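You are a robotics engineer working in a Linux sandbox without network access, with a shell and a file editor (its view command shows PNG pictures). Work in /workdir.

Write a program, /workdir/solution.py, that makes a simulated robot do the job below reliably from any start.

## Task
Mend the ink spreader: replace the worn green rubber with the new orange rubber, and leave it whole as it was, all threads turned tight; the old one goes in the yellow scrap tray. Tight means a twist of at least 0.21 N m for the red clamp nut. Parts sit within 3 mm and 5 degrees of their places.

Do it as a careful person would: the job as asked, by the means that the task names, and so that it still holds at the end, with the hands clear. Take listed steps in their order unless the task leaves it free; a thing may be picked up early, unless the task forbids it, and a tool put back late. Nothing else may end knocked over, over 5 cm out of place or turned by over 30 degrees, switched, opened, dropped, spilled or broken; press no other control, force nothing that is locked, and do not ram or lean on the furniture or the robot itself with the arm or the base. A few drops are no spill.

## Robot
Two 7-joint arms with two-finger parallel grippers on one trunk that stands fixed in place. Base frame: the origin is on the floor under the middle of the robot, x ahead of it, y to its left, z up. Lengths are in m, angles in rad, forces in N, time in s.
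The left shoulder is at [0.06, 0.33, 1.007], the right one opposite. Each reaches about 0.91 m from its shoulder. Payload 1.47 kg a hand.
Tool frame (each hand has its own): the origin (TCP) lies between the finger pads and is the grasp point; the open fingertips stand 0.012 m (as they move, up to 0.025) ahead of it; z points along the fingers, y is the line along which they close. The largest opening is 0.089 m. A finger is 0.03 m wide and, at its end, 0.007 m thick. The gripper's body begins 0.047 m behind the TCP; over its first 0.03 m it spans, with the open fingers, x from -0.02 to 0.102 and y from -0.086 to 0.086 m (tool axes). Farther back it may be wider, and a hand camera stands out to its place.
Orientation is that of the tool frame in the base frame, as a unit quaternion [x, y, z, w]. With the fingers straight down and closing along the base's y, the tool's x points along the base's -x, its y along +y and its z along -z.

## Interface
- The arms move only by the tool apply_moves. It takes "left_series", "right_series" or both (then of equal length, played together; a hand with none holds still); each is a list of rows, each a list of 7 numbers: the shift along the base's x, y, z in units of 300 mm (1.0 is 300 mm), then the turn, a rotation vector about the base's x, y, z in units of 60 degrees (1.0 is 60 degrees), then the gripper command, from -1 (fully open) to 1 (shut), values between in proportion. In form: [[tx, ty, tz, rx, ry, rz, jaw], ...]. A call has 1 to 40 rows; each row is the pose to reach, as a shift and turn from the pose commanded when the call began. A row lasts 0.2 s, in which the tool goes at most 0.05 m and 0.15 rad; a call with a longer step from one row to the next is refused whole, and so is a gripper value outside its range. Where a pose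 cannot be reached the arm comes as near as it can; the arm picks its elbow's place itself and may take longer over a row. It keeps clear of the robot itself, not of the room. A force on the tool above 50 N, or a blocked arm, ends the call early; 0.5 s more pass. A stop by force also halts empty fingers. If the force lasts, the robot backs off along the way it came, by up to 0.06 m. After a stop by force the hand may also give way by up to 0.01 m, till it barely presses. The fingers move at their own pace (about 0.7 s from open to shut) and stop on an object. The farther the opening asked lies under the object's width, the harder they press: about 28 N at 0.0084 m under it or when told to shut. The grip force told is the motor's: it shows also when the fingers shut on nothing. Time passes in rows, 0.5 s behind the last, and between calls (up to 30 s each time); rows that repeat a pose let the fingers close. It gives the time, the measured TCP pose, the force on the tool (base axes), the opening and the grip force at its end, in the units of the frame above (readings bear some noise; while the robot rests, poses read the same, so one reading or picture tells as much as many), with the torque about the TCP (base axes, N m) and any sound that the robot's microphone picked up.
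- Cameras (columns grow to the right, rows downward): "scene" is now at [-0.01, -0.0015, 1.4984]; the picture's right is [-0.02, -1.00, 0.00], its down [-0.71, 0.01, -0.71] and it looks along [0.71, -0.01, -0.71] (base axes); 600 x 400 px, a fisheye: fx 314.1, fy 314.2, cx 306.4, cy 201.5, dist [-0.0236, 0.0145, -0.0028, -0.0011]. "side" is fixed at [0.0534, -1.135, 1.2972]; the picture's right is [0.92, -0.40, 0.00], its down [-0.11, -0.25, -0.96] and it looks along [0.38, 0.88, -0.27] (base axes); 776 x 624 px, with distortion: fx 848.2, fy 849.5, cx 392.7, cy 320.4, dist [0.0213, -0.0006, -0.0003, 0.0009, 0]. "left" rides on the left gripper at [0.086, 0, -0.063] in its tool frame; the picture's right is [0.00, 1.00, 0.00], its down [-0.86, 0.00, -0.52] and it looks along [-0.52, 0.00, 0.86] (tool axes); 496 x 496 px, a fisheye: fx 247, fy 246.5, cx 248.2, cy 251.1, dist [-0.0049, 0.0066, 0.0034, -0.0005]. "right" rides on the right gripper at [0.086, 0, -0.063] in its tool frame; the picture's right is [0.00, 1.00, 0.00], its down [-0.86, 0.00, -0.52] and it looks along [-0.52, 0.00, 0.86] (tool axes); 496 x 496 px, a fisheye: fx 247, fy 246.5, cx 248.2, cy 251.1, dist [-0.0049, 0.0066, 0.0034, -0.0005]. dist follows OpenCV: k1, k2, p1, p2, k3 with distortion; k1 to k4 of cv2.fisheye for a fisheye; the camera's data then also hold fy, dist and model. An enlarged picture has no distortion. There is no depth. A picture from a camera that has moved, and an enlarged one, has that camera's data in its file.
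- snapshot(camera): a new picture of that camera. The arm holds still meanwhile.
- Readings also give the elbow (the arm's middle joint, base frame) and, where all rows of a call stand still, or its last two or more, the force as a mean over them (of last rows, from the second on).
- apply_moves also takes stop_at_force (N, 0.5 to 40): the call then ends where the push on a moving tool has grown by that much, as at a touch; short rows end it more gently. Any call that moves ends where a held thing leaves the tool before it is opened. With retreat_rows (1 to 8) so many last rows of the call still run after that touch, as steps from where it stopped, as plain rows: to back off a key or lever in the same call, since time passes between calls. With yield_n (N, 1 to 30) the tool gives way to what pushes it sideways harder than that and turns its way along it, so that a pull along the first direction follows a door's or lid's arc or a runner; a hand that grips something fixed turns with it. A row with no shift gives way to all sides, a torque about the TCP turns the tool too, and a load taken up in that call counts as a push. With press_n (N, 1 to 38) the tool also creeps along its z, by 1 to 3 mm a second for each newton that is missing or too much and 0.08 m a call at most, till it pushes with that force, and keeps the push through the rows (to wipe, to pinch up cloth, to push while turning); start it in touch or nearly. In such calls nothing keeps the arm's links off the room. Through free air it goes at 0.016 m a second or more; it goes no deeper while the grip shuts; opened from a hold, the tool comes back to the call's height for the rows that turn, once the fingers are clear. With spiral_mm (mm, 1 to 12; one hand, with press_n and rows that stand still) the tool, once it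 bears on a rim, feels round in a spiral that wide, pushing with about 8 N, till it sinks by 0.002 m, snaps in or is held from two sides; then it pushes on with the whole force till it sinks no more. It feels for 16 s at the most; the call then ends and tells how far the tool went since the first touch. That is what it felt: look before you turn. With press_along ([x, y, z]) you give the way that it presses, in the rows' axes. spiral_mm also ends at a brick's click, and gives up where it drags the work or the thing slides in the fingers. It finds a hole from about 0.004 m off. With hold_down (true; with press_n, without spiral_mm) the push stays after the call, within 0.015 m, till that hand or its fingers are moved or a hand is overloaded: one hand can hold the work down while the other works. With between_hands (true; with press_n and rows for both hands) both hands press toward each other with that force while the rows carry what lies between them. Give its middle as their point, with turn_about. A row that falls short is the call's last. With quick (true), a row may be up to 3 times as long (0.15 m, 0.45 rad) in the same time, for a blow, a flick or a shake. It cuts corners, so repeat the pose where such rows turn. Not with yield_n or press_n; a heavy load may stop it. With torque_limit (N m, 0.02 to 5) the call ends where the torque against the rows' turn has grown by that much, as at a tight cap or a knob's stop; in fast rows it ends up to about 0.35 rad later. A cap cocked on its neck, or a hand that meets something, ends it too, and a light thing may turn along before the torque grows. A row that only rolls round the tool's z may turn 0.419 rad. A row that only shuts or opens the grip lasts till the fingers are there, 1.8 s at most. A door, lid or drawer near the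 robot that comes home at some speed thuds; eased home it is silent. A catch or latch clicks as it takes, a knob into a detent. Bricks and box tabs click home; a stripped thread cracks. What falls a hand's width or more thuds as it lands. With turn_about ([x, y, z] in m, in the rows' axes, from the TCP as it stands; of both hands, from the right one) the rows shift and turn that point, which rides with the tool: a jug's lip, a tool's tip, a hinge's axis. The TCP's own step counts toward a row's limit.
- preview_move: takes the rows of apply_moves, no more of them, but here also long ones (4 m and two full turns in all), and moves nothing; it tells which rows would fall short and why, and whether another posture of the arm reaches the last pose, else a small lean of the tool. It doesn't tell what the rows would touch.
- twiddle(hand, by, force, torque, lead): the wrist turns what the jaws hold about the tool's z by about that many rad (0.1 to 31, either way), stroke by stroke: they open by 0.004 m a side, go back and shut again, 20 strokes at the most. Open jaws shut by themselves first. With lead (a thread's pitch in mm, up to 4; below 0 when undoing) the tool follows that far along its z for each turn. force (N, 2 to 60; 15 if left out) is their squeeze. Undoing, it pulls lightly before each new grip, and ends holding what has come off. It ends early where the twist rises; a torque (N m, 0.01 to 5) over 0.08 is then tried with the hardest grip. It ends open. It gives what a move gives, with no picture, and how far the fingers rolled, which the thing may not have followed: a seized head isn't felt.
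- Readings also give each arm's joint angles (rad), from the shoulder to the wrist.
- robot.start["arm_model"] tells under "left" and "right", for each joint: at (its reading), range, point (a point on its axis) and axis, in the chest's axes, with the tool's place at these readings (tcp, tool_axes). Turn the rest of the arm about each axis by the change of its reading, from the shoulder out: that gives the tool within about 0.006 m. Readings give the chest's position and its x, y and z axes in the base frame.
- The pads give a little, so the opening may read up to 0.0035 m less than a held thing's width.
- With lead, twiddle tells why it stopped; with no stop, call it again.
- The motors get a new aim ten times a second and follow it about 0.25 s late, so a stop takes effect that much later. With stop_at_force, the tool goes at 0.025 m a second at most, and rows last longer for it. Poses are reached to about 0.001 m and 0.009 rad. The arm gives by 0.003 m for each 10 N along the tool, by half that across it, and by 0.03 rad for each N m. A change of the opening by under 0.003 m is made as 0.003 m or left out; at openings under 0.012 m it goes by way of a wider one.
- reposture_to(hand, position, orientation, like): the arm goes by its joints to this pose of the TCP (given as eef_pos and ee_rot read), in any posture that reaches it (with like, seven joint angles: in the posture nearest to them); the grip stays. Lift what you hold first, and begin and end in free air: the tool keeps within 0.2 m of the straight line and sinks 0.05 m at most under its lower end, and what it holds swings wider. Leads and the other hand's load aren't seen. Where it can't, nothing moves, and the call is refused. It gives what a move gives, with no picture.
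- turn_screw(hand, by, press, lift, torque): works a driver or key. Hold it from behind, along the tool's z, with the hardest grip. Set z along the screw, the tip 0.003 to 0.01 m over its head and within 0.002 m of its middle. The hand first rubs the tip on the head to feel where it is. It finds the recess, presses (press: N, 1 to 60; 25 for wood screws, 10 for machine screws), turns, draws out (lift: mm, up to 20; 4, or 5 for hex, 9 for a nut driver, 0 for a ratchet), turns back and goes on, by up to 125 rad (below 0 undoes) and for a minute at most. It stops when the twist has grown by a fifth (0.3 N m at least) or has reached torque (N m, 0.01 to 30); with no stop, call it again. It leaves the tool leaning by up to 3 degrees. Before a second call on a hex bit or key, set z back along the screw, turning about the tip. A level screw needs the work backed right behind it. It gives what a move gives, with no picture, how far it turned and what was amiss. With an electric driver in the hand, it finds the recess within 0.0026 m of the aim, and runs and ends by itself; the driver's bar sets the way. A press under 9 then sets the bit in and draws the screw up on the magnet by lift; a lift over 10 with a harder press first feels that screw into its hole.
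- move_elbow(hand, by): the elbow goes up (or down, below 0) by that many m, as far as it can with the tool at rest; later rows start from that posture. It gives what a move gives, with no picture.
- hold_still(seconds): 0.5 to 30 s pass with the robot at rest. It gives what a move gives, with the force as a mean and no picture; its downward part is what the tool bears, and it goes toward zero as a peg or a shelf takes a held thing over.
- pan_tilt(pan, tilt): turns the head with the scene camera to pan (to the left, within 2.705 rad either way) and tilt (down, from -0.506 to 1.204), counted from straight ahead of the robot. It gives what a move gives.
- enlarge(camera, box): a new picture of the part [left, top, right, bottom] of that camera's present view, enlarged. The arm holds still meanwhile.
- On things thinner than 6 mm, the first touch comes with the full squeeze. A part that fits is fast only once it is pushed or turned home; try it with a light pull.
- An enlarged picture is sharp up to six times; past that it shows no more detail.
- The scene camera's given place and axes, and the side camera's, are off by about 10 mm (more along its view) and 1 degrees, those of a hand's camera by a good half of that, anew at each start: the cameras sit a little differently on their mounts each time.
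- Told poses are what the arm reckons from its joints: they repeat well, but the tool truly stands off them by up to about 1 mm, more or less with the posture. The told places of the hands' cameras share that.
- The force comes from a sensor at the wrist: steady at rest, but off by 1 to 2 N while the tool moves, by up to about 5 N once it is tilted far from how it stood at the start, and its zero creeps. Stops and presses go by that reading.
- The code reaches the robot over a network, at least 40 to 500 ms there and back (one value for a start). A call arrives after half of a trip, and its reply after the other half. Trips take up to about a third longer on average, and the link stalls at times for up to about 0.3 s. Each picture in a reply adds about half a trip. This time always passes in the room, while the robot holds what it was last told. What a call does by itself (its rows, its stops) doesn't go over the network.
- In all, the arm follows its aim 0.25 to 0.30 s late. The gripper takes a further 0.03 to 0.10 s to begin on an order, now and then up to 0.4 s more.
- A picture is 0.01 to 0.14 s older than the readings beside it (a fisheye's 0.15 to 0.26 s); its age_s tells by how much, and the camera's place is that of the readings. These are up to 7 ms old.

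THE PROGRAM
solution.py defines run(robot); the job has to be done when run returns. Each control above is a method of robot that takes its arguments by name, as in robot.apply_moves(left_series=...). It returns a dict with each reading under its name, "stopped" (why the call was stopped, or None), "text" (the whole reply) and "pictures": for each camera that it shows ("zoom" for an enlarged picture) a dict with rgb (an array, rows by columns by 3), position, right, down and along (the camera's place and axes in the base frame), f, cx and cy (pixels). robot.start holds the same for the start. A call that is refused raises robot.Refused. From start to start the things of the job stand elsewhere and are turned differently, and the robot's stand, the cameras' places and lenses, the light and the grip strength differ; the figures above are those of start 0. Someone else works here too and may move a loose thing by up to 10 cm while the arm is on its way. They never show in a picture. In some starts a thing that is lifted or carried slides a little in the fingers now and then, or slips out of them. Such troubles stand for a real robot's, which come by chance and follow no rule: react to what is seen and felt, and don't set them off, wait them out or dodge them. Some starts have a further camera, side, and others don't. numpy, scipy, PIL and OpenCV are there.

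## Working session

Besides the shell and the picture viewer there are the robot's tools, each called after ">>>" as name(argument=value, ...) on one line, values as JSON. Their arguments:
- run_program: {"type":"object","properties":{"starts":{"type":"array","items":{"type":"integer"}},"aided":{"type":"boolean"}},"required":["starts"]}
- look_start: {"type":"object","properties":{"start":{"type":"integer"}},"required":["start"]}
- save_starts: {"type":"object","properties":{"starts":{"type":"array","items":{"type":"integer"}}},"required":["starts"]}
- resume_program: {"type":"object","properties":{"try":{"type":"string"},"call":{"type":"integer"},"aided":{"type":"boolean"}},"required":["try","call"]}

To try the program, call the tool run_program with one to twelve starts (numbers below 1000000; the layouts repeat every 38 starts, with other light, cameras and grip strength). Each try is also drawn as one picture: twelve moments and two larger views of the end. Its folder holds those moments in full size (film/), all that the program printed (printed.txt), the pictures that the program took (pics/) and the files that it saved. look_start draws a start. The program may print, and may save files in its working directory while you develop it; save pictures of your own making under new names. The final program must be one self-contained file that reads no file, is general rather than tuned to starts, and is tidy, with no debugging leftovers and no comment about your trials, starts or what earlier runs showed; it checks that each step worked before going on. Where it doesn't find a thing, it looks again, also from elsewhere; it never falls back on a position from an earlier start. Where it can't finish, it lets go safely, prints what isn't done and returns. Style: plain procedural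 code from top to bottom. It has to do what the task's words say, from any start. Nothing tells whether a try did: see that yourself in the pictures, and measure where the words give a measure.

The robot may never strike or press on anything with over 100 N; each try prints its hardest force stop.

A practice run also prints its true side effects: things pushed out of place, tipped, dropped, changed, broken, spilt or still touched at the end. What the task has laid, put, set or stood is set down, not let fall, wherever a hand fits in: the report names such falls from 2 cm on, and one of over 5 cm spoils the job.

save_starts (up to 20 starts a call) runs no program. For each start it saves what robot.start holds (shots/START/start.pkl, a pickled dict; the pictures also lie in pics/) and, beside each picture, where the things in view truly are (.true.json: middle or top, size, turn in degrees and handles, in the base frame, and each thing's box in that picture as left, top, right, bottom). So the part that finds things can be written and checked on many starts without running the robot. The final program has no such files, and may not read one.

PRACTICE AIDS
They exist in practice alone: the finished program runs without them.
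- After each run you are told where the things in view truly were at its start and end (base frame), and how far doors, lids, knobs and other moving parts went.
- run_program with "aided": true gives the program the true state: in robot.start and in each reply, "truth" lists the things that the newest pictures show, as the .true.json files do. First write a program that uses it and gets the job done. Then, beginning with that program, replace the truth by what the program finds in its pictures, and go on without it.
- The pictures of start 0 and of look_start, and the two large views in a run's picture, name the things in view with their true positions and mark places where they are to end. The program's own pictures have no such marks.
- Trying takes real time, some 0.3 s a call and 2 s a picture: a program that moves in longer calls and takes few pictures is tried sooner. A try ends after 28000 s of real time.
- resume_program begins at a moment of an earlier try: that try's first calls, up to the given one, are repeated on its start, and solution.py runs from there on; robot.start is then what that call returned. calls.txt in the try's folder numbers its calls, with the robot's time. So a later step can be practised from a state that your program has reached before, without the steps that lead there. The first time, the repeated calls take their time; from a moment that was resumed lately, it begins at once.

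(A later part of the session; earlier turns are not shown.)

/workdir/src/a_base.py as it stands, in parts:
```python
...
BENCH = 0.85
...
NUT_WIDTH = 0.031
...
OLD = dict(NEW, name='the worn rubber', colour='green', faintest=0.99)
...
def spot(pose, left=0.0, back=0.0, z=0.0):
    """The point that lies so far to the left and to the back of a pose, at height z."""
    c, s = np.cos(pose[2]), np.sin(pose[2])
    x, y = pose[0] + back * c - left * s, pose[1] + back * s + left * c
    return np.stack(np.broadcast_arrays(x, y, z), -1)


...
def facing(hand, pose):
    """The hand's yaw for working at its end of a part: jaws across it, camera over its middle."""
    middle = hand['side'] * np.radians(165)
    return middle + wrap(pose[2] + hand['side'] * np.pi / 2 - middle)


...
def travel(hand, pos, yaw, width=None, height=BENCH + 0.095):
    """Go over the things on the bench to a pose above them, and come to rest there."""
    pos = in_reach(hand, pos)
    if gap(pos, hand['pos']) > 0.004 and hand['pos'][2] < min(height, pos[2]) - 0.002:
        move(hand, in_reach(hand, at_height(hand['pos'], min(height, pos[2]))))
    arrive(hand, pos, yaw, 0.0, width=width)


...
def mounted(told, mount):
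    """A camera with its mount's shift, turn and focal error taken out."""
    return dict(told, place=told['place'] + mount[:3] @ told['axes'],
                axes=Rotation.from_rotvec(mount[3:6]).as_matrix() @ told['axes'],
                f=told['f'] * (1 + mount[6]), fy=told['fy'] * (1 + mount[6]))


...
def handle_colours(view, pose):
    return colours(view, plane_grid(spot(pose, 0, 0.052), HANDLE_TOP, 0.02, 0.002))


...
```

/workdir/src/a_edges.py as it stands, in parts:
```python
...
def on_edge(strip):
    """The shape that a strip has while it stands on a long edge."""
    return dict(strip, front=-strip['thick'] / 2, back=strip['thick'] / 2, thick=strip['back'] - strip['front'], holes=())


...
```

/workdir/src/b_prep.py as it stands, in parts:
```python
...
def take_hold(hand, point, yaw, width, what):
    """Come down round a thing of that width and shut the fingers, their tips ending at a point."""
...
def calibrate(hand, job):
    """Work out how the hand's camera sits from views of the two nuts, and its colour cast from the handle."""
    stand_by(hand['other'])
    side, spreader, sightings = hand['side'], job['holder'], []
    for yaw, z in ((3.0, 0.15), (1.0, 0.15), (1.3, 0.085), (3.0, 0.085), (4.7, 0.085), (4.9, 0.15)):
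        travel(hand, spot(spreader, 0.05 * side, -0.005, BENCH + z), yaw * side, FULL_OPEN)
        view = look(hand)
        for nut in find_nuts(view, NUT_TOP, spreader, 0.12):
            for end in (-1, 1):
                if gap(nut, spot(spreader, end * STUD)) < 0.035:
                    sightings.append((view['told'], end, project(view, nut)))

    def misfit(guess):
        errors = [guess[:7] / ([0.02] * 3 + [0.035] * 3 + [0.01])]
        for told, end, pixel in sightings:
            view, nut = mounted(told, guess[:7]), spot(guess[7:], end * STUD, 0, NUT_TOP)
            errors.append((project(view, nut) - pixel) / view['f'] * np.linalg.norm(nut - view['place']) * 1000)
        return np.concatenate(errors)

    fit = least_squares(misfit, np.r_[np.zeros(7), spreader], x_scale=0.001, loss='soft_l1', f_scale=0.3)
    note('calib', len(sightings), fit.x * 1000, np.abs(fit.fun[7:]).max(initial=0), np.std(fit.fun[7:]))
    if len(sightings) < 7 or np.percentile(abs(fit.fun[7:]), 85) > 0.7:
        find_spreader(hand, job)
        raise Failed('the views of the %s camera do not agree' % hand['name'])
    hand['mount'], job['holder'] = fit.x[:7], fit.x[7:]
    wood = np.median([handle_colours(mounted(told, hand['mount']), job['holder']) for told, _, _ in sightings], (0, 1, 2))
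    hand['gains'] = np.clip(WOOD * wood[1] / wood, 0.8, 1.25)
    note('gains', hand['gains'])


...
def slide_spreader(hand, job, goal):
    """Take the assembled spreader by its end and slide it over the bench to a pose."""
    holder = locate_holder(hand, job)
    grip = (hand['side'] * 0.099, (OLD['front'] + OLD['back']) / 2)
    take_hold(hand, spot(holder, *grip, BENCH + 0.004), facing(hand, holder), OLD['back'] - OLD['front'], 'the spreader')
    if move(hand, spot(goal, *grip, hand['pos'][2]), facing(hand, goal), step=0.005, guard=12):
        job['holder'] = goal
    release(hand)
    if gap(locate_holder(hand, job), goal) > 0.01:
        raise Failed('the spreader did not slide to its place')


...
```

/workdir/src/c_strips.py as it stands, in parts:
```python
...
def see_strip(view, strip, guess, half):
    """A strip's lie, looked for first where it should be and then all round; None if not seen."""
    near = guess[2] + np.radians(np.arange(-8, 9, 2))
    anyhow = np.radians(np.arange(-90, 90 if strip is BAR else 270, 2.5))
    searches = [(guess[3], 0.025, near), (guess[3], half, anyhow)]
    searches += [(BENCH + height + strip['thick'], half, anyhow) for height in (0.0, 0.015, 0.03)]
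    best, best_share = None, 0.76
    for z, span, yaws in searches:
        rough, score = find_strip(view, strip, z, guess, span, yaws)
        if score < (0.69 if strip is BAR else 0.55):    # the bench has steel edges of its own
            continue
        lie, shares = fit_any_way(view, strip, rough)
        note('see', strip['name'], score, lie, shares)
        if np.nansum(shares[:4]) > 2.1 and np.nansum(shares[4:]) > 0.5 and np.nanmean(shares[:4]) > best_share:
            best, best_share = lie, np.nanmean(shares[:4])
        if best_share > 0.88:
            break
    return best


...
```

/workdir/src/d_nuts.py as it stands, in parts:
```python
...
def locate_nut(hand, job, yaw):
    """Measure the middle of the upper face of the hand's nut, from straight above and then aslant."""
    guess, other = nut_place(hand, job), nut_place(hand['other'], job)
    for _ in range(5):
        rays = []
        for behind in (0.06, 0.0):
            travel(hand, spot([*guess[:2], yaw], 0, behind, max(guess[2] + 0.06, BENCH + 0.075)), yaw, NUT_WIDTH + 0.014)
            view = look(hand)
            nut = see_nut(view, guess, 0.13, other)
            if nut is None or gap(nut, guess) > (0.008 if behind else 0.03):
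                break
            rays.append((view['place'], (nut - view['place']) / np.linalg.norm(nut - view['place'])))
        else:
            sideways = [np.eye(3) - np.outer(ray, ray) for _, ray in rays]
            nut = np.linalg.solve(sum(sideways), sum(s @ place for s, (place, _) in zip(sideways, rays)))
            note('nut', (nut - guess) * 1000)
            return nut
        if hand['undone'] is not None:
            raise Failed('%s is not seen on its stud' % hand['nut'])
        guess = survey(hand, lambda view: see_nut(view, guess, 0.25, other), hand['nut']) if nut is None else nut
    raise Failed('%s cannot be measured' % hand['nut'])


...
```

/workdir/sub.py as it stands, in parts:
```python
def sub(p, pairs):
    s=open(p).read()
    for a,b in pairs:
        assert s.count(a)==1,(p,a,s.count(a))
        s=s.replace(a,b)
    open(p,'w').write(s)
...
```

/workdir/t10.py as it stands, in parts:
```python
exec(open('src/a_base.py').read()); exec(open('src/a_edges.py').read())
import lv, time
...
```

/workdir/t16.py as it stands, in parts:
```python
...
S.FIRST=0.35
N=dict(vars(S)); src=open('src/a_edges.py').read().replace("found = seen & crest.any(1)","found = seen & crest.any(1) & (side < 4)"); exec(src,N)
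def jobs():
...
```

```bash
cd /workdir; python3 - <<'E'
from sub import *
sub('src/c_strips.py',[("best, best_share = None, 0.76","best, best_share = None, 0.7"),
("""np.nanmean(shares[:4]) > best_share:
            best, best_share = lie, np.nanmean(shares[:4])
        if best_share > 0.88:""","""np.nanmean(shares) > best_share:
            best, best_share = lie, np.nanmean(shares)
        if best_share > 0.8:""")])
sub('src/a_edges.py',[("""    return dict(strip, front=-strip['thick'] / 2, back=strip['thick'] / 2, thick=strip['back'] - strip['front'], holes=())
""","""    half, width = strip['thick'] / 2, strip['back'] - strip['front']
    return dict(strip, front=-half, back=half, thick=width, holes=())
""")])
sub('src/b_prep.py',[("""    wood = np.median([handle_colours(mounted(told, hand['mount']), job['holder']) for told, _, _ in sightings], (0, 1, 2))
""","""    views = [mounted(told, hand['mount']) for told, _, _ in sightings]
    wood = np.median([handle_colours(view, job['holder']) for view in views], (0, 1, 2))
"""),("""    grip = (hand['side'] * 0.099, (OLD['front'] + OLD['back']) / 2)
    take_hold(hand, spot(holder, *grip, BENCH + 0.004), facing(hand, holder), OLD['back'] - OLD['front'], 'the spreader')
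""","""    grip, width = (hand['side'] * 0.099, (OLD['front'] + OLD['back']) / 2), OLD['back'] - OLD['front']
    take_hold(hand, spot(holder, *grip, BENCH + 0.004), facing(hand, holder), width, 'the spreader')
""")])
sub('src/d_nuts.py',[("""            travel(hand, spot([*guess[:2], yaw], 0, behind, max(guess[2] + 0.06, BENCH + 0.075)), yaw, NUT_WIDTH + 0.014)
""","""            above = spot([*guess[:2], yaw], 0, behind, max(guess[2] + 0.06, BENCH + 0.075))
            travel(hand, above, yaw, NUT_WIDTH + 0.014)
""")])
s=open('src/a_base.py').read().rstrip('\n')+'\n'; open('src/a_base.py','w').write(s)
E
./build.py final; awk 'length>120{print FILENAME": "FNR": "length}' solution.py; grep -n 'note\|_N\[' solution.py; python3 -m pyflakes solution.py 2>&1 | head; cat undefined.py | head -30; awk 'BEGIN{b=0} /^$/{b++; if(b>2)print "blank",NR; next} {b=0}' solution.py
```

```text
unused: ['run']
1473 solution.py
655:    """After a trouble: lay down what the hand still carries, note where it is left, and rise."""
python3.13: No module named pyflakes
import ast, sys, builtins, symtable
src=open(sys.argv[1]).read(); top=symtable.symtable(src,'s','exec')
g={s.get_name() for s in top.get_symbols() if s.is_assigned() or s.is_imported() or s.is_namespace()}
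used=set()
def walk(t):
    for s in t.get_symbols():
        if s.is_referenced() and (s.is_global() or t is top):
            used.add(s.get_name())
            if s.get_name() not in g and not hasattr(builtins,s.get_name()): print('undefined',s.get_name(),'in',t.get_name())
    for c in t.get_children(): walk(c)
walk(top); print('unused:',sorted(g-used))
```

>>> run_program(starts=[1000,1001,1002,1003,1004,1005,1006,1007,1008,1009,1010,1011])

```text
start 1000: the program ran to its end; ended at 971 s after 544 calls; force stops 0; side effects: none; picture: runs/034_start1000/film.png
truly, at the start (base frame, m): spreader holder middle [0.618, -0.017, 0.868], turned -108.0 degrees; new orange rubber middle [0.584, 0.286, 0.87], turned -95.0 degrees; clamp bar middle [0.583, -0.006, 0.871], turned -108.0 degrees; red clamp nut middle [0.605, 0.062, 0.881], turned -108.0 degrees; red clamp nut middle [0.561, -0.075, 0.881], turned -108.0 degrees; worn green rubber middle [0.574, -0.003, 0.862], turned -108.0 degrees; scrap top [0.602, -0.3, 0.854], turned -90.0 degrees; yellow scrap tray middle [0.602, -0.3, 0.862], turned -90.0 degrees; rubber stock board middle [0.584, 0.286, 0.858], turned -95.0 degrees
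truly, at the end (base frame, m): spreader holder middle [0.607, -0.018, 0.868], turned -113.0 degrees; new orange rubber middle [0.565, 0.0, 0.862], turned -113.0 degrees; clamp bar middle [0.574, -0.004, 0.871], turned -113.0 degrees; red clamp nut middle [0.602, 0.063, 0.881], turned 77.0 degrees; red clamp nut middle [0.546, -0.07, 0.881], turned -140.0 degrees; worn green rubber middle [0.6, -0.304, 0.858], turned -90.0 degrees; scrap top [0.602, -0.3, 0.854], turned -90.0 degrees; rubber stock board middle [0.585, 0.286, 0.858], turned -95.0 degrees; yellow scrap tray middle [0.602, -0.3, 0.862], turned -90.0 degrees; first near wing screw middle [0.438, -0.646, 0.875], turned to 0.0 degrees (shut 0.0, open 180.0); first near register stop middle [0.442, -0.646, 0.843], slid to 0.0 (shut -0.04, open 0.04); front panel of the first station middle [0.677, -0.632, 0.85], its own corners [[0.638, -0.475, 0.85], [0.634, -0.775, 0.85], [0.74, -0.799, 0.85], [0.752, -0.481, 0.85]], 100% lying open
truly, parts that move: first near wing screw turns from 0 (shut) to 180 (open) degrees: 0 at the start, 0 to 0 on the way, 0 at the end; first near register stop slides from -40 (shut) to 40 (open) mm: 0 at the start, 0 to 0 on the way, 0 at the end
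The left nut resists with 0.40 N m.
The right nut resists with 0.41 N m.
The left nut resists with 0.42 N m.
The spreader is mended.

start 1001: the program ran to its end; ended at 781 s after 537 calls; force stops 0; side effects: none; picture: runs/034_start1001/film.png
truly, at the start (base frame, m): spreader holder middle [0.513, 0.055, 0.868], turned -90.0 degrees; new orange rubber middle [0.543, 0.325, 0.87], turned -92.0 degrees; clamp bar middle [0.477, 0.055, 0.871], turned -90.0 degrees; red clamp nut middle [0.477, 0.127, 0.881], turned -90.0 degrees; red clamp nut middle [0.477, -0.017, 0.881], turned -90.0 degrees; worn green rubber middle [0.468, 0.055, 0.862], turned -90.0 degrees; scrap top [0.544, -0.245, 0.854], turned -97.0 degrees; yellow scrap tray middle [0.544, -0.245, 0.862], turned -97.0 degrees; rubber stock board middle [0.543, 0.325, 0.858], turned -92.0 degrees
truly, at the end (base frame, m): spreader holder middle [0.513, 0.052, 0.868], turned -90.0 degrees; new orange rubber middle [0.468, 0.053, 0.862], turned -90.0 degrees; clamp bar middle [0.476, 0.052, 0.871], turned -90.0 degrees; red clamp nut middle [0.476, 0.124, 0.881], turned 129.0 degrees; red clamp nut middle [0.476, -0.02, 0.881], turned -112.0 degrees; worn green rubber middle [0.543, -0.245, 0.858], turned -98.0 degrees; scrap top [0.544, -0.245, 0.854], turned -97.0 degrees; rubber stock board middle [0.543, 0.325, 0.858], turned -92.0 degrees; yellow scrap tray middle [0.544, -0.245, 0.862], turned -97.0 degrees; first near wing screw middle [0.388, -0.596, 0.875], turned to 0.0 degrees (shut 0.0, open 180.0); first near register stop middle [0.393, -0.596, 0.843], slid to 0.0 (shut -0.04, open 0.04); front panel of the first station middle [0.627, -0.582, 0.85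], its own corners [[0.588, -0.424, 0.85], [0.584, -0.725, 0.85], [0.69, -0.749, 0.85], [0.702, -0.43, 0.85]], 100% lying open
truly, parts that move: first near wing screw turns from 0 (shut) to 180 (open) degrees: 0 at the start, 0 to 0 on the way, 0 at the end; first near register stop slides from -40 (shut) to 40 (open) mm: 0 at the start, 0 to 0 on the way, 0 at the end
The left nut resists with 0.36 N m.
The right nut resists with 0.37 N m.
The left nut resists with 0.47 N m.
The spreader is mended.

start 1002: the program ran to its end; ended at 909 s after 541 calls; force stops 0; side effects: none; picture: runs/034_start1002/film.png
truly, at the start (base frame, m): spreader holder middle [0.543, -0.097, 0.868], turned -89.0 degrees; new orange rubber middle [0.547, 0.172, 0.87], turned -87.0 degrees; clamp bar middle [0.507, -0.098, 0.871], turned -89.0 degrees; red clamp nut middle [0.505, -0.026, 0.881], turned -89.0 degrees; red clamp nut middle [0.508, -0.17, 0.881], turned -89.0 degrees; worn green rubber middle [0.498, -0.098, 0.862], turned -89.0 degrees; scrap top [0.572, -0.394, 0.854], turned -94.0 degrees; rubber stock board middle [0.547, 0.172, 0.858], turned -87.0 degrees; yellow scrap tray middle [0.572, -0.394, 0.862], turned -94.0 degrees
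truly, at the end (base frame, m): spreader holder middle [0.543, -0.097, 0.868], turned -88.0 degrees; new orange rubber middle [0.498, -0.098, 0.862], turned -89.0 degrees; clamp bar middle [0.507, -0.098, 0.871], turned -89.0 degrees; red clamp nut middle [0.504, -0.026, 0.881], turned 149.0 degrees; red clamp nut middle [0.508, -0.17, 0.881], turned -100.0 degrees; worn green rubber middle [0.571, -0.396, 0.858], turned -95.0 degrees; scrap top [0.572, -0.394, 0.854], turned -94.0 degrees; yellow scrap tray middle [0.572, -0.394, 0.862], turned -94.0 degrees; rubber stock board middle [0.547, 0.172, 0.858], turned -87.0 degrees; small squeegee middle [0.737, 0.52, 0.884], turned -90.0 degrees; first near wing screw middle [0.388, -0.746, 0.875], turned to 0.0 degrees (shut 0.0, open 180.0); first near register stop middle [0.392, -0.746, 0.843], slid to 0.0 (shut -0.04, open 0.04); front panel of the first station middle [0.627, -0.732, 0.85], its own corners [[0.588, -0.575, 0.85], [0.584, -0.875, 0.85], [0.69, -0.899, 0.85], [0.702, -0.581, 0.85]], 100% lying open
truly, parts that move: first near register stop slides from -40 (shut) to 40 (open) mm: 0 at the start, 0 to 0 on the way, 0 at the end; first near wing screw turns from 0 (shut) to 180 (open) degrees: 0 at the start, 0 to 0 on the way, 0 at the end
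The left nut resists with 0.43 N m.
The right nut resists with 0.40 N m.
The left nut resists with 0.49 N m.
The spreader is mended.

start 1003: the program ran to its end; ended at 872 s after 563 calls; force stops 0; side effects: none; picture: runs/034_start1003/film.png
truly, at the start (base frame, m): spreader holder middle [0.547, -0.004, 0.868], turned -104.0 degrees; new orange rubber middle [0.495, 0.271, 0.87], turned -89.0 degrees; clamp bar middle [0.512, 0.005, 0.871], turned -104.0 degrees; red clamp nut middle [0.529, 0.075, 0.881], turned -104.0 degrees; red clamp nut middle [0.495, -0.065, 0.881], turned -104.0 degrees; worn green rubber middle [0.503, 0.007, 0.862], turned -104.0 degrees; scrap top [0.518, -0.293, 0.854], turned -84.0 degrees; rubber stock board middle [0.495, 0.271, 0.858], turned -89.0 degrees; yellow scrap tray middle [0.518, -0.293, 0.862], turned -84.0 degrees
truly, at the end (base frame, m): spreader holder middle [0.547, -0.003, 0.868], turned -103.0 degrees; new orange rubber middle [0.503, 0.007, 0.862], turned -103.0 degrees; clamp bar middle [0.512, 0.005, 0.871], turned -103.0 degrees; red clamp nut middle [0.528, 0.075, 0.881], turned 103.0 degrees; red clamp nut middle [0.495, -0.065, 0.881], turned -124.0 degrees; worn green rubber middle [0.517, -0.293, 0.858], turned -84.0 degrees; scrap top [0.518, -0.293, 0.854], turned -84.0 degrees; yellow scrap tray middle [0.518, -0.293, 0.862], turned -84.0 degrees; rubber stock board middle [0.495, 0.271, 0.858], turned -89.0 degrees; first near wing screw middle [0.338, -0.646, 0.875], turned to 0.0 degrees (shut 0.0, open 180.0); front panel of the first station middle [0.577, -0.632, 0.85], its own corners [[0.538, -0.475, 0.85], [0.534, -0.775, 0.85], [0.64, -0.799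, 0.85], [0.652, -0.481, 0.85]], 100% lying open; first near register stop middle [0.342, -0.646, 0.843], slid to 0.0 (shut -0.04, open 0.04); small squeegee middle [0.687, 0.62, 0.884], turned -90.0 degrees; middle panel of the first station middle [0.739, -0.647, 0.85], its own corners [[0.7, -0.492, 0.85], [0.697, -0.79, 0.85], [0.801, -0.81, 0.85], [0.814, -0.5, 0.85]], 100% lying open
truly, parts that move: first near register stop slides from -40 (shut) to 40 (open) mm: 0 at the start, 0 to 0 on the way, 0 at the end; first near wing screw turns from 0 (shut) to 180 (open) degrees: 0 at the start, 0 to 0 on the way, 0 at the end
Trouble: the right nut does not sit in the middle of the fingers.
The left nut resists with 0.35 N m.
The right nut resists with 0.40 N m.
The left nut resists with 0.36 N m.
The spreader is mended.

start 1004: the program ran to its end; ended at 842 s after 576 calls; force stops 0; side effects: none; picture: runs/034_start1004/film.png
truly, at the start (base frame, m): spreader holder middle [0.669, -0.085, 0.868], turned -140.0 degrees; new orange rubber middle [0.66, 0.235, 0.87], turned -80.0 degrees; clamp bar middle [0.645, -0.057, 0.871], turned -140.0 degrees; red clamp nut middle [0.7, -0.01, 0.881], turned -140.0 degrees; red clamp nut middle [0.59, -0.104, 0.881], turned -140.0 degrees; worn green rubber middle [0.639, -0.05, 0.862], turned -140.0 degrees; scrap top [0.652, -0.35, 0.854], turned -90.0 degrees; rubber stock board middle [0.66, 0.235, 0.858], turned -80.0 degrees
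truly, at the end (base frame, m): spreader holder middle [0.669, -0.084, 0.868], turned -140.0 degrees; new orange rubber middle [0.64, -0.049, 0.862], turned -140.0 degrees; clamp bar middle [0.645, -0.056, 0.871], turned -140.0 degrees; red clamp nut middle [0.7, -0.009, 0.881], turned 65.0 degrees; red clamp nut middle [0.59, -0.102, 0.881], turned -163.0 degrees; worn green rubber middle [0.651, -0.352, 0.858], turned -90.0 degrees; scrap top [0.652, -0.35, 0.854], turned -90.0 degrees; yellow scrap tray middle [0.652, -0.35, 0.862], turned -90.0 degrees; rubber stock board middle [0.66, 0.235, 0.858], turned -80.0 degrees; first near wing screw middle [0.488, -0.696, 0.875], turned to 0.0 degrees (shut 0.0, open 180.0); first near register stop middle [0.492, -0.696, 0.843], slid to 0.0 (shut -0.04, open 0.04)
truly, parts that move: first near wing screw turns from 0 (shut) to 180 (open) degrees: 0 at the start, 0 to 0 on the way, 0 at the end; first near register stop slides from -40 (shut) to 40 (open) mm: 0 at the start, 0 to 0 on the way, 0 at the end
Trouble: the new rubber slipped from the fingers.
The left nut resists with 0.43 N m.
The right nut resists with 0.36 N m.
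The left nut resists with 0.44 N m.
The spreader is mended.

start 1005: the program ran to its end; ended at 959 s after 543 calls; force stops 0; side effects: none; picture: runs/034_start1005/film.png
truly, at the start (base frame, m): spreader holder middle [0.639, 0.025, 0.868], turned -97.0 degrees; new orange rubber middle [0.634, 0.325, 0.87], turned -99.0 degrees; clamp bar middle [0.603, 0.029, 0.871], turned -97.0 degrees; red clamp nut middle [0.612, 0.101, 0.881], turned -97.0 degrees; red clamp nut middle [0.594, -0.042, 0.881], turned -97.0 degrees; worn green rubber middle [0.594, 0.03, 0.862], turned -97.0 degrees; scrap top [0.652, -0.25, 0.854], turned -90.0 degrees; rubber stock board middle [0.634, 0.325, 0.858], turned -99.0 degrees; yellow scrap tray middle [0.652, -0.25, 0.862], turned -90.0 degrees
truly, at the end (base frame, m): spreader holder middle [0.636, 0.024, 0.868], turned -98.0 degrees; new orange rubber middle [0.591, 0.031, 0.862], turned -98.0 degrees; clamp bar middle [0.6, 0.029, 0.871], turned -98.0 degrees; red clamp nut middle [0.61, 0.101, 0.881], turned 86.0 degrees; red clamp nut middle [0.59, -0.042, 0.881], turned -124.0 degrees; worn green rubber middle [0.651, -0.251, 0.858], turned -90.0 degrees; scrap top [0.652, -0.25, 0.854], turned -90.0 degrees; rubber stock board middle [0.634, 0.325, 0.858], turned -99.0 degrees; first near wing screw middle [0.488, -0.596, 0.875], turned to 0.0 degrees (shut 0.0, open 180.0); first near register stop middle [0.492, -0.596, 0.843], slid to 0.0 (shut -0.04, open 0.04); yellow scrap tray middle [0.652, -0.25, 0.862], turned -90.0 degrees; front panel of the first station middle [0.727, -0.582, 0.85], its own corners [[0.688, -0.425, 0.85], [0.684, -0.725, 0.85], [0.79, -0.749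, 0.85], [0.802, -0.431, 0.85]], 100% lying open
truly, parts that move: first near wing screw turns from 0 (shut) to 180 (open) degrees: 0 at the start, 0 to 0 on the way, 0 at the end; first near register stop slides from -40 (shut) to 40 (open) mm: 0 at the start, 0 to 0 on the way, 0 at the end
The left nut resists with 0.42 N m.
The right nut resists with 0.40 N m.
The left nut resists with 0.36 N m.
The spreader is mended.

start 1006: the program ran to its end; ended at 1089 s after 627 calls; force stops 0; side effects: none; picture: runs/034_start1006/film.png
truly, at the start (base frame, m): spreader holder middle [0.526, 0.007, 0.868], turned -82.0 degrees; new orange rubber middle [0.51, 0.287, 0.87], turned -103.0 degrees; clamp bar middle [0.49, 0.002, 0.871], turned -82.0 degrees; red clamp nut middle [0.48, 0.073, 0.881], turned -82.0 degrees; red clamp nut middle [0.5, -0.069, 0.881], turned -82.0 degrees; worn green rubber middle [0.481, 0.001, 0.862], turned -82.0 degrees; scrap top [0.481, -0.28, 0.854], turned -89.0 degrees; yellow scrap tray middle [0.481, -0.28, 0.862], turned -89.0 degrees; rubber stock board middle [0.51, 0.287, 0.858], turned -103.0 degrees
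truly, at the end (base frame, m): spreader holder middle [0.526, 0.005, 0.868], turned -84.0 degrees; new orange rubber middle [0.481, 0.001, 0.862], turned -84.0 degrees; clamp bar middle [0.49, 0.002, 0.871], turned -84.0 degrees; red clamp nut middle [0.483, 0.073, 0.881], turned 135.0 degrees; red clamp nut middle [0.497, -0.07, 0.881], turned -85.0 degrees; worn green rubber middle [0.478, -0.282, 0.858], turned -89.0 degrees; scrap top [0.481, -0.28, 0.854], turned -89.0 degrees; yellow scrap tray middle [0.481, -0.28, 0.862], turned -89.0 degrees; rubber stock board middle [0.51, 0.287, 0.858], turned -103.0 degrees; first near wing screw middle [0.338, -0.646, 0.875], turned to 0.0 degrees (shut 0.0, open 180.0); front panel of the first station middle [0.577, -0.632, 0.85], its own corners [[0.538, -0.475, 0.85], [0.534, -0.775, 0.85], [0.64, -0.799, 0.85], [0.652, -0.481, 0.85]], 100% lying open; first near register stop middle [0.342, -0.646, 0.843], slid to 0.0 (shut -0.04, open 0.04); small squeegee middle [0.687, 0.62, 0.884], turned -90.0 degrees; middle panel of the first station middle [0.739, -0.647, 0.85], its own corners [[0.7, -0.492, 0.85], [0.697, -0.79, 0.85], [0.801, -0.81, 0.85], [0.814, -0.5, 0.85]], 100% lying open
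truly, parts that move: first near wing screw turns from 0 (shut) to 180 (open) degrees: 0 at the start, 0 to 0 on the way, 0 at the end; first near register stop slides from -40 (shut) to 40 (open) mm: 0 at the start, 0 to 0 on the way, 0 at the end
Trouble: the thread has not taken the left nut.
The left nut resists with 0.38 N m.
The right nut resists with 0.38 N m.
The left nut resists with 0.38 N m.
The spreader is mended.

start 1007: the program ran to its end; ended at 824 s after 532 calls; force stops 0; side effects: none; picture: runs/034_start1007/film.png
truly, at the start (base frame, m): spreader holder middle [0.613, 0.046, 0.868], turned -72.0 degrees; new orange rubber middle [0.622, 0.34, 0.87], turned -82.0 degrees; clamp bar middle [0.579, 0.035, 0.871], turned -72.0 degrees; red clamp nut middle [0.556, 0.103, 0.881], turned -72.0 degrees; red clamp nut middle [0.602, -0.034, 0.881], turned -72.0 degrees; worn green rubber middle [0.57, 0.032, 0.862], turned -72.0 degrees; scrap top [0.609, -0.237, 0.854], turned -91.0 degrees; yellow scrap tray middle [0.609, -0.237, 0.862], turned -91.0 degrees
truly, at the end (base frame, m): spreader holder middle [0.613, 0.045, 0.868], turned -72.0 degrees; new orange rubber middle [0.57, 0.031, 0.862], turned -72.0 degrees; clamp bar middle [0.578, 0.034, 0.871], turned -72.0 degrees; red clamp nut middle [0.557, 0.102, 0.881], turned 163.0 degrees; red clamp nut middle [0.6, -0.035, 0.881], turned -72.0 degrees; worn green rubber middle [0.609, -0.239, 0.858], turned -90.0 degrees; scrap top [0.609, -0.237, 0.854], turned -91.0 degrees; rubber stock board middle [0.622, 0.34, 0.858], turned -82.0 degrees; first near wing screw middle [0.438, -0.596, 0.875], turned to 0.0 degrees (shut 0.0, open 180.0);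 yellow scrap tray middle [0.609, -0.237, 0.862], turned -91.0 degrees; first near register stop middle [0.442, -0.596, 0.843], slid to 0.0 (shut -0.04, open 0.04); front panel of the first station middle [0.677, -0.582, 0.85], its own corners [[0.638, -0.425, 0.85], [0.634, -0.725, 0.85], [0.74, -0.749, 0.85], [0.752, -0.431, 0.85]], 100% lying open
truly, parts that move: first near wing screw turns from 0 (shut) to 180 (open) degrees: 0 at the start, 0 to 0 on the way, 0 at the end; first near register stop slides from -40 (shut) to 40 (open) mm: 0 at the start, 0 to 0 on the way, 0 at the end
The left nut resists with 0.34 N m.
The right nut resists with 0.49 N m.
The left nut resists with 0.37 N m.
The spreader is mended.

start 1008: the program ran to its end; ended at 1010 s after 563 calls; force stops 0; side effects: none; picture: runs/034_start1008/film.png
truly, at the start (base frame, m): spreader holder middle [0.653, 0.096, 0.868], turned -80.0 degrees; new orange rubber middle [0.59, 0.373, 0.87], turned -100.0 degrees; clamp bar middle [0.617, 0.09, 0.871], turned -80.0 degrees; red clamp nut middle [0.605, 0.161, 0.881], turned -80.0 degrees; red clamp nut middle [0.63, 0.019, 0.881], turned -80.0 degrees; worn green rubber middle [0.609, 0.089, 0.862], turned -80.0 degrees; scrap top [0.603, -0.19, 0.854], turned -84.0 degrees; yellow scrap tray middle [0.603, -0.19, 0.862], turned -84.0 degrees
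truly, at the end (base frame, m): spreader holder middle [0.654, 0.096, 0.868], turned -80.0 degrees; new orange rubber middle [0.609, 0.089, 0.862], turned -80.0 degrees; clamp bar middle [0.617, 0.09, 0.871], turned -81.0 degrees; red clamp nut middle [0.606, 0.161, 0.881], turned 113.0 degrees; red clamp nut middle [0.63, 0.019, 0.881], turned -102.0 degrees; worn green rubber middle [0.603, -0.192, 0.858], turned -83.0 degrees; scrap top [0.603, -0.19, 0.854], turned -84.0 degrees; rubber stock board middle [0.589, 0.373, 0.858], turned -100.0 degrees; first near wing screw middle [0.438, -0.546, 0.875], turned to 0.0 degrees (shut 0.0, open 180.0); first near register stop middle [0.442, -0.546, 0.843], slid to 0.0 (shut -0.04, open 0.04); yellow scrap tray middle [0.603, -0.19, 0.862], turned -84.0 degrees; front panel of the first station middle [0.677, -0.532, 0.85], its own corners [[0.638, -0.375, 0.85], [0.634, -0.675, 0.85], [0.74, -0.699, 0.85], [0.752, -0.381, 0.85]], 100% lying open
truly, parts that move: first near wing screw turns from 0 (shut) to 180 (open) degrees: 0 at the start, 0 to 0 on the way, 0 at the end; first near register stop slides from -40 (shut) to 40 (open) mm: 0 at the start, 0 to 0 on the way, 0 at the end
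The left nut resists with 0.39 N m.
The right nut resists with 0.35 N m.
The left nut resists with 0.50 N m.
The spreader is mended.

start 1009: the program ran to its end; ended at 849 s after 562 calls; force stops 0; side effects: none; picture: runs/034_start1009/film.png
truly, at the start (base frame, m): spreader holder middle [0.705, -0.053, 0.868], turned -58.0 degrees; new orange rubber middle [0.662, 0.23, 0.87], turned -95.0 degrees; clamp bar middle [0.673, -0.072, 0.871], turned -58.0 degrees; red clamp nut middle [0.636, -0.011, 0.881], turned -58.0 degrees; red clamp nut middle [0.711, -0.134, 0.881], turned -58.0 degrees; worn green rubber middle [0.666, -0.077, 0.862], turned -58.0 degrees; scrap top [0.66, -0.341, 0.854], turned -90.0 degrees; rubber stock board middle [0.662, 0.23, 0.858], turned -95.0 degrees
truly, at the end (base frame, m): spreader holder middle [0.705, -0.053, 0.868], turned -59.0 degrees; new orange rubber middle [0.666, -0.077, 0.862], turned -59.0 degrees; clamp bar middle [0.674, -0.073, 0.871], turned -59.0 degrees; red clamp nut middle [0.636, -0.011, 0.881], turned 166.0 degrees; red clamp nut middle [0.711, -0.134, 0.881], turned -62.0 degrees; worn green rubber middle [0.659, -0.341, 0.858], turned -91.0 degrees; scrap top [0.66, -0.341, 0.854], turned -90.0 degrees; yellow scrap tray middle [0.66, -0.341, 0.862], turned -90.0 degrees; rubber stock board middle [0.662, 0.23, 0.858], turned -95.0 degrees; first near wing screw middle [0.488, -0.696, 0.875], turned to 0.0 degrees (shut 0.0, open 180.0); first near register stop middle [0.492, -0.696, 0.843], slid to 0.0 (shut -0.04, open 0.04)
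truly, parts that move: first near wing screw turns from 0 (shut) to 180 (open) degrees: 0 at the start, 0 to 0 on the way, 0 at the end; first near register stop slides from -40 (shut) to 40 (open) mm: 0 at the start, 0 to 0 on the way, 0 at the end
The left nut resists with 0.39 N m.
The right nut resists with 0.51 N m.
The left nut resists with 0.51 N m.
The spreader is mended.

start 1010: the program ran to its end; ended at 825 s after 538 calls; force stops 0; side effects: none; picture: runs/034_start1010/film.png
truly, at the start (base frame, m): spreader holder middle [0.521, -0.082, 0.868], turned -92.0 degrees; new orange rubber middle [0.546, 0.242, 0.87], turned -96.0 degrees; clamp bar middle [0.485, -0.081, 0.871], turned -92.0 degrees; red clamp nut middle [0.488, -0.009, 0.881], turned -92.0 degrees; red clamp nut middle [0.482, -0.153, 0.881], turned -92.0 degrees; worn green rubber middle [0.476, -0.08, 0.862], turned -92.0 degrees; scrap top [0.552, -0.35, 0.854], turned -90.0 degrees; yellow scrap tray middle [0.552, -0.35, 0.862], turned -90.0 degrees; rubber stock board middle [0.546, 0.242, 0.858], turned -96.0 degrees
truly, at the end (base frame, m): spreader holder middle [0.519, -0.081, 0.868], turned -91.0 degrees; new orange rubber middle [0.474, -0.08, 0.862], turned -91.0 degrees; clamp bar middle [0.482, -0.081, 0.871], turned -91.0 degrees; red clamp nut middle [0.484, -0.009, 0.881], turned 147.0 degrees; red clamp nut middle [0.481, -0.152, 0.881], turned -106.0 degrees; worn green rubber middle [0.551, -0.35, 0.858], turned -90.0 degrees; scrap top [0.552, -0.35, 0.854], turned -90.0 degrees; yellow scrap tray middle [0.552, -0.35, 0.862], turned -90.0 degrees; rubber stock board middle [0.546, 0.241, 0.858], turned -96.0 degrees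; first near wing screw middle [0.388, -0.696, 0.875], turned to 0.0 degrees (shut 0.0, open 180.0); first near register stop middle [0.392, -0.696, 0.843], slid to 0.0 (shut -0.04, open 0.04); small squeegee middle [0.737, 0.57, 0.884], turned -90.0 degrees; front panel of the first station middle [0.627, -0.682, 0.85], its own corners [[0.588, -0.525, 0.85], [0.584, -0.825, 0.85], [0.69, -0.849, 0.85], [0.702, -0.531, 0.85]], 100% lying open
truly, parts that move: first near register stop slides from -40 (shut) to 40 (open) mm: 0 at the start, 0 to 0 on the way, 0 at the end; first near wing screw turns from 0 (shut) to 180 (open) degrees: 0 at the start, 0 to 0 on the way, 0 at the end
The left nut resists with 0.44 N m.
The right nut resists with 0.41 N m.
The left nut resists with 0.47 N m.
The spreader is mended.

start 1011: the program ran to its end; ended at 1033 s after 568 calls; force stops 0; side effects: none; picture: runs/034_start1011/film.png
truly, at the start (base frame, m): spreader holder middle [0.703, 0.042, 0.868], turned -113.0 degrees; new orange rubber middle [0.662, 0.323, 0.87], turned -99.0 degrees; clamp bar middle [0.669, 0.057, 0.871], turned -113.0 degrees; red clamp nut middle [0.697, 0.123, 0.881], turned -113.0 degrees; red clamp nut middle [0.641, -0.01, 0.881], turned -113.0 degrees; worn green rubber middle [0.661, 0.06, 0.862], turned -113.0 degrees; scrap top [0.656, -0.241, 0.854], turned -86.0 degrees; yellow scrap tray middle [0.656, -0.241, 0.862], turned -86.0 degrees; rubber stock board middle [0.662, 0.323, 0.858], turned -99.0 degrees
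truly, at the end (base frame, m): spreader holder middle [0.7, 0.041, 0.868], turned -114.0 degrees; new orange rubber middle [0.659, 0.06, 0.862], turned -114.0 degrees; clamp bar middle [0.668, 0.056, 0.871], turned -114.0 degrees; red clamp nut middle [0.696, 0.121, 0.881], turned 80.0 degrees; red clamp nut middle [0.637, -0.01, 0.881], turned -135.0 degrees; worn green rubber middle [0.656, -0.243, 0.858], turned -85.0 degrees; scrap top [0.656, -0.241, 0.854], turned -86.0 degrees; first near wing screw middle [0.488, -0.596, 0.875], turned to 0.0 degrees (shut 0.0, open 180.0); rubber stock board middle [0.662, 0.323, 0.858], turned -99.0 degrees; first near register stop middle [0.492, -0.596, 0.843], slid to 0.0 (shut -0.04, open 0.04); yellow scrap tray middle [0.656, -0.241, 0.862], turned -86.0 degrees; front panel of the first station middle [0.727, -0.582, 0.85], its own corners [[0.688, -0.425, 0.85], [0.684, -0.725, 0.85], [0.79, -0.749, 0.85], [0.802, -0.431, 0.85]], 100% lying open
truly, parts that move: first near wing screw turns from 0 (shut) to 180 (open) degrees: 0 at the start, 0 to 0 on the way, 0 at the end; first near register stop slides from -40 (shut) to 40 (open) mm: 0 at the start, 0 to 0 on the way, 0 at the end
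The left nut resists with 0.42 N m.
The right nut resists with 0.45 N m.
The left nut resists with 0.50 N m.
The spreader is mended.
```

View /workdir/runs/034_start1000/film.png

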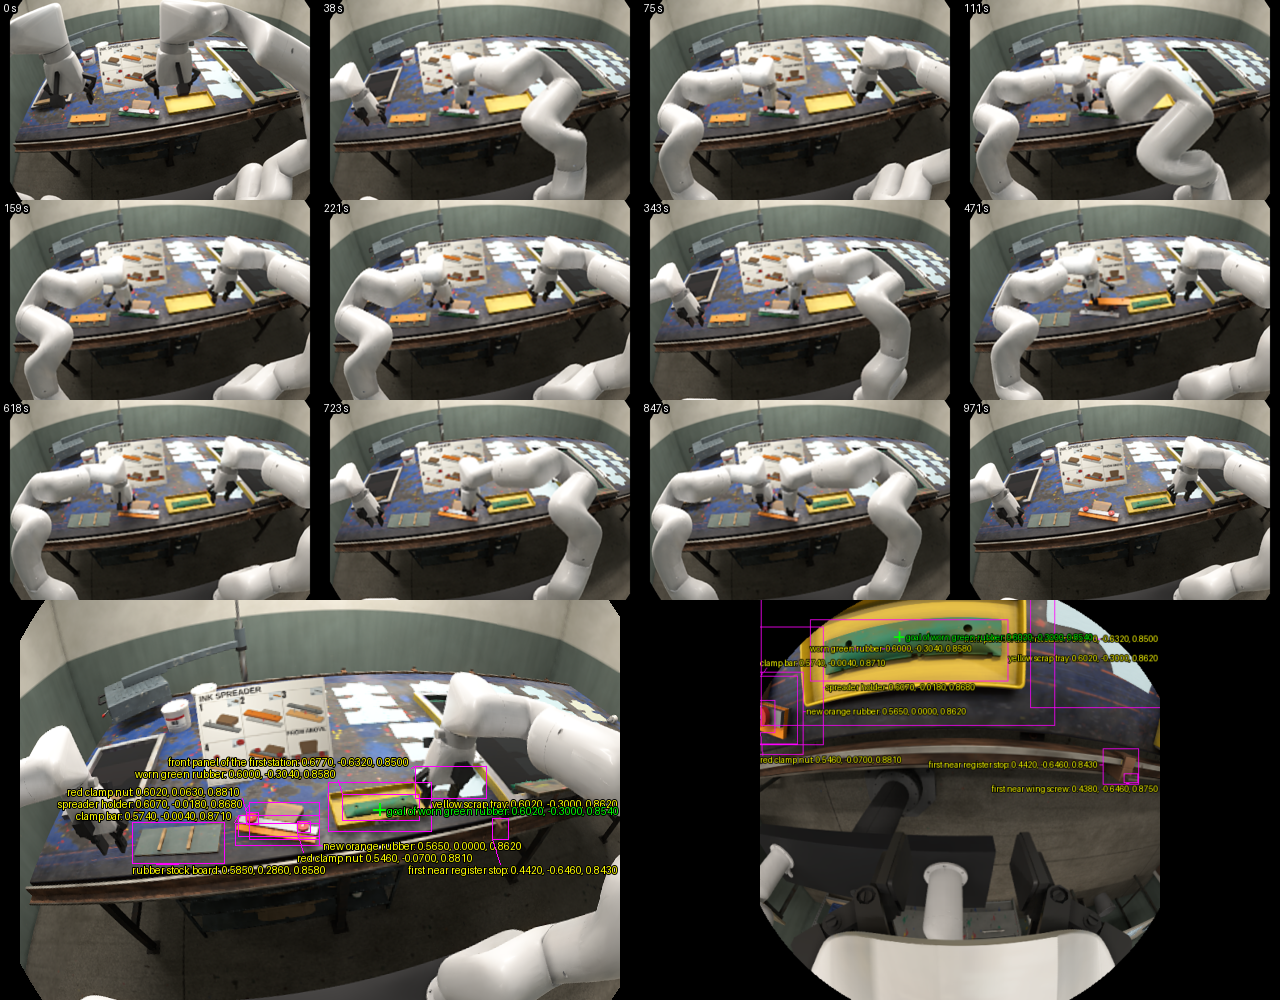

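```bash
cd /workdir; cp solution.py solution_034.py; cp -r src src_034; ls runs/034_start1000 runs/034_start1000/film; head -5 runs/034_start1000/calls.txt | cut -c1-300
```

```text
runs/034_start1000:
calls.txt
film
film.png
pics
printed.txt
solution.py

runs/034_start1000/film:
00_0s.png
01_38s.png
02_75s.png
03_111s.png
04_159s.png
05_221s.png
06_343s.png
07_471s.png
08_618s.png
09_723s.png
10_847s.png
11_971s.png
1 2.0 s apply_moves
2 4.5 s apply_moves
3 6.8 s apply_moves
4 7.2 s snapshot
5 10.8 s apply_moves
```

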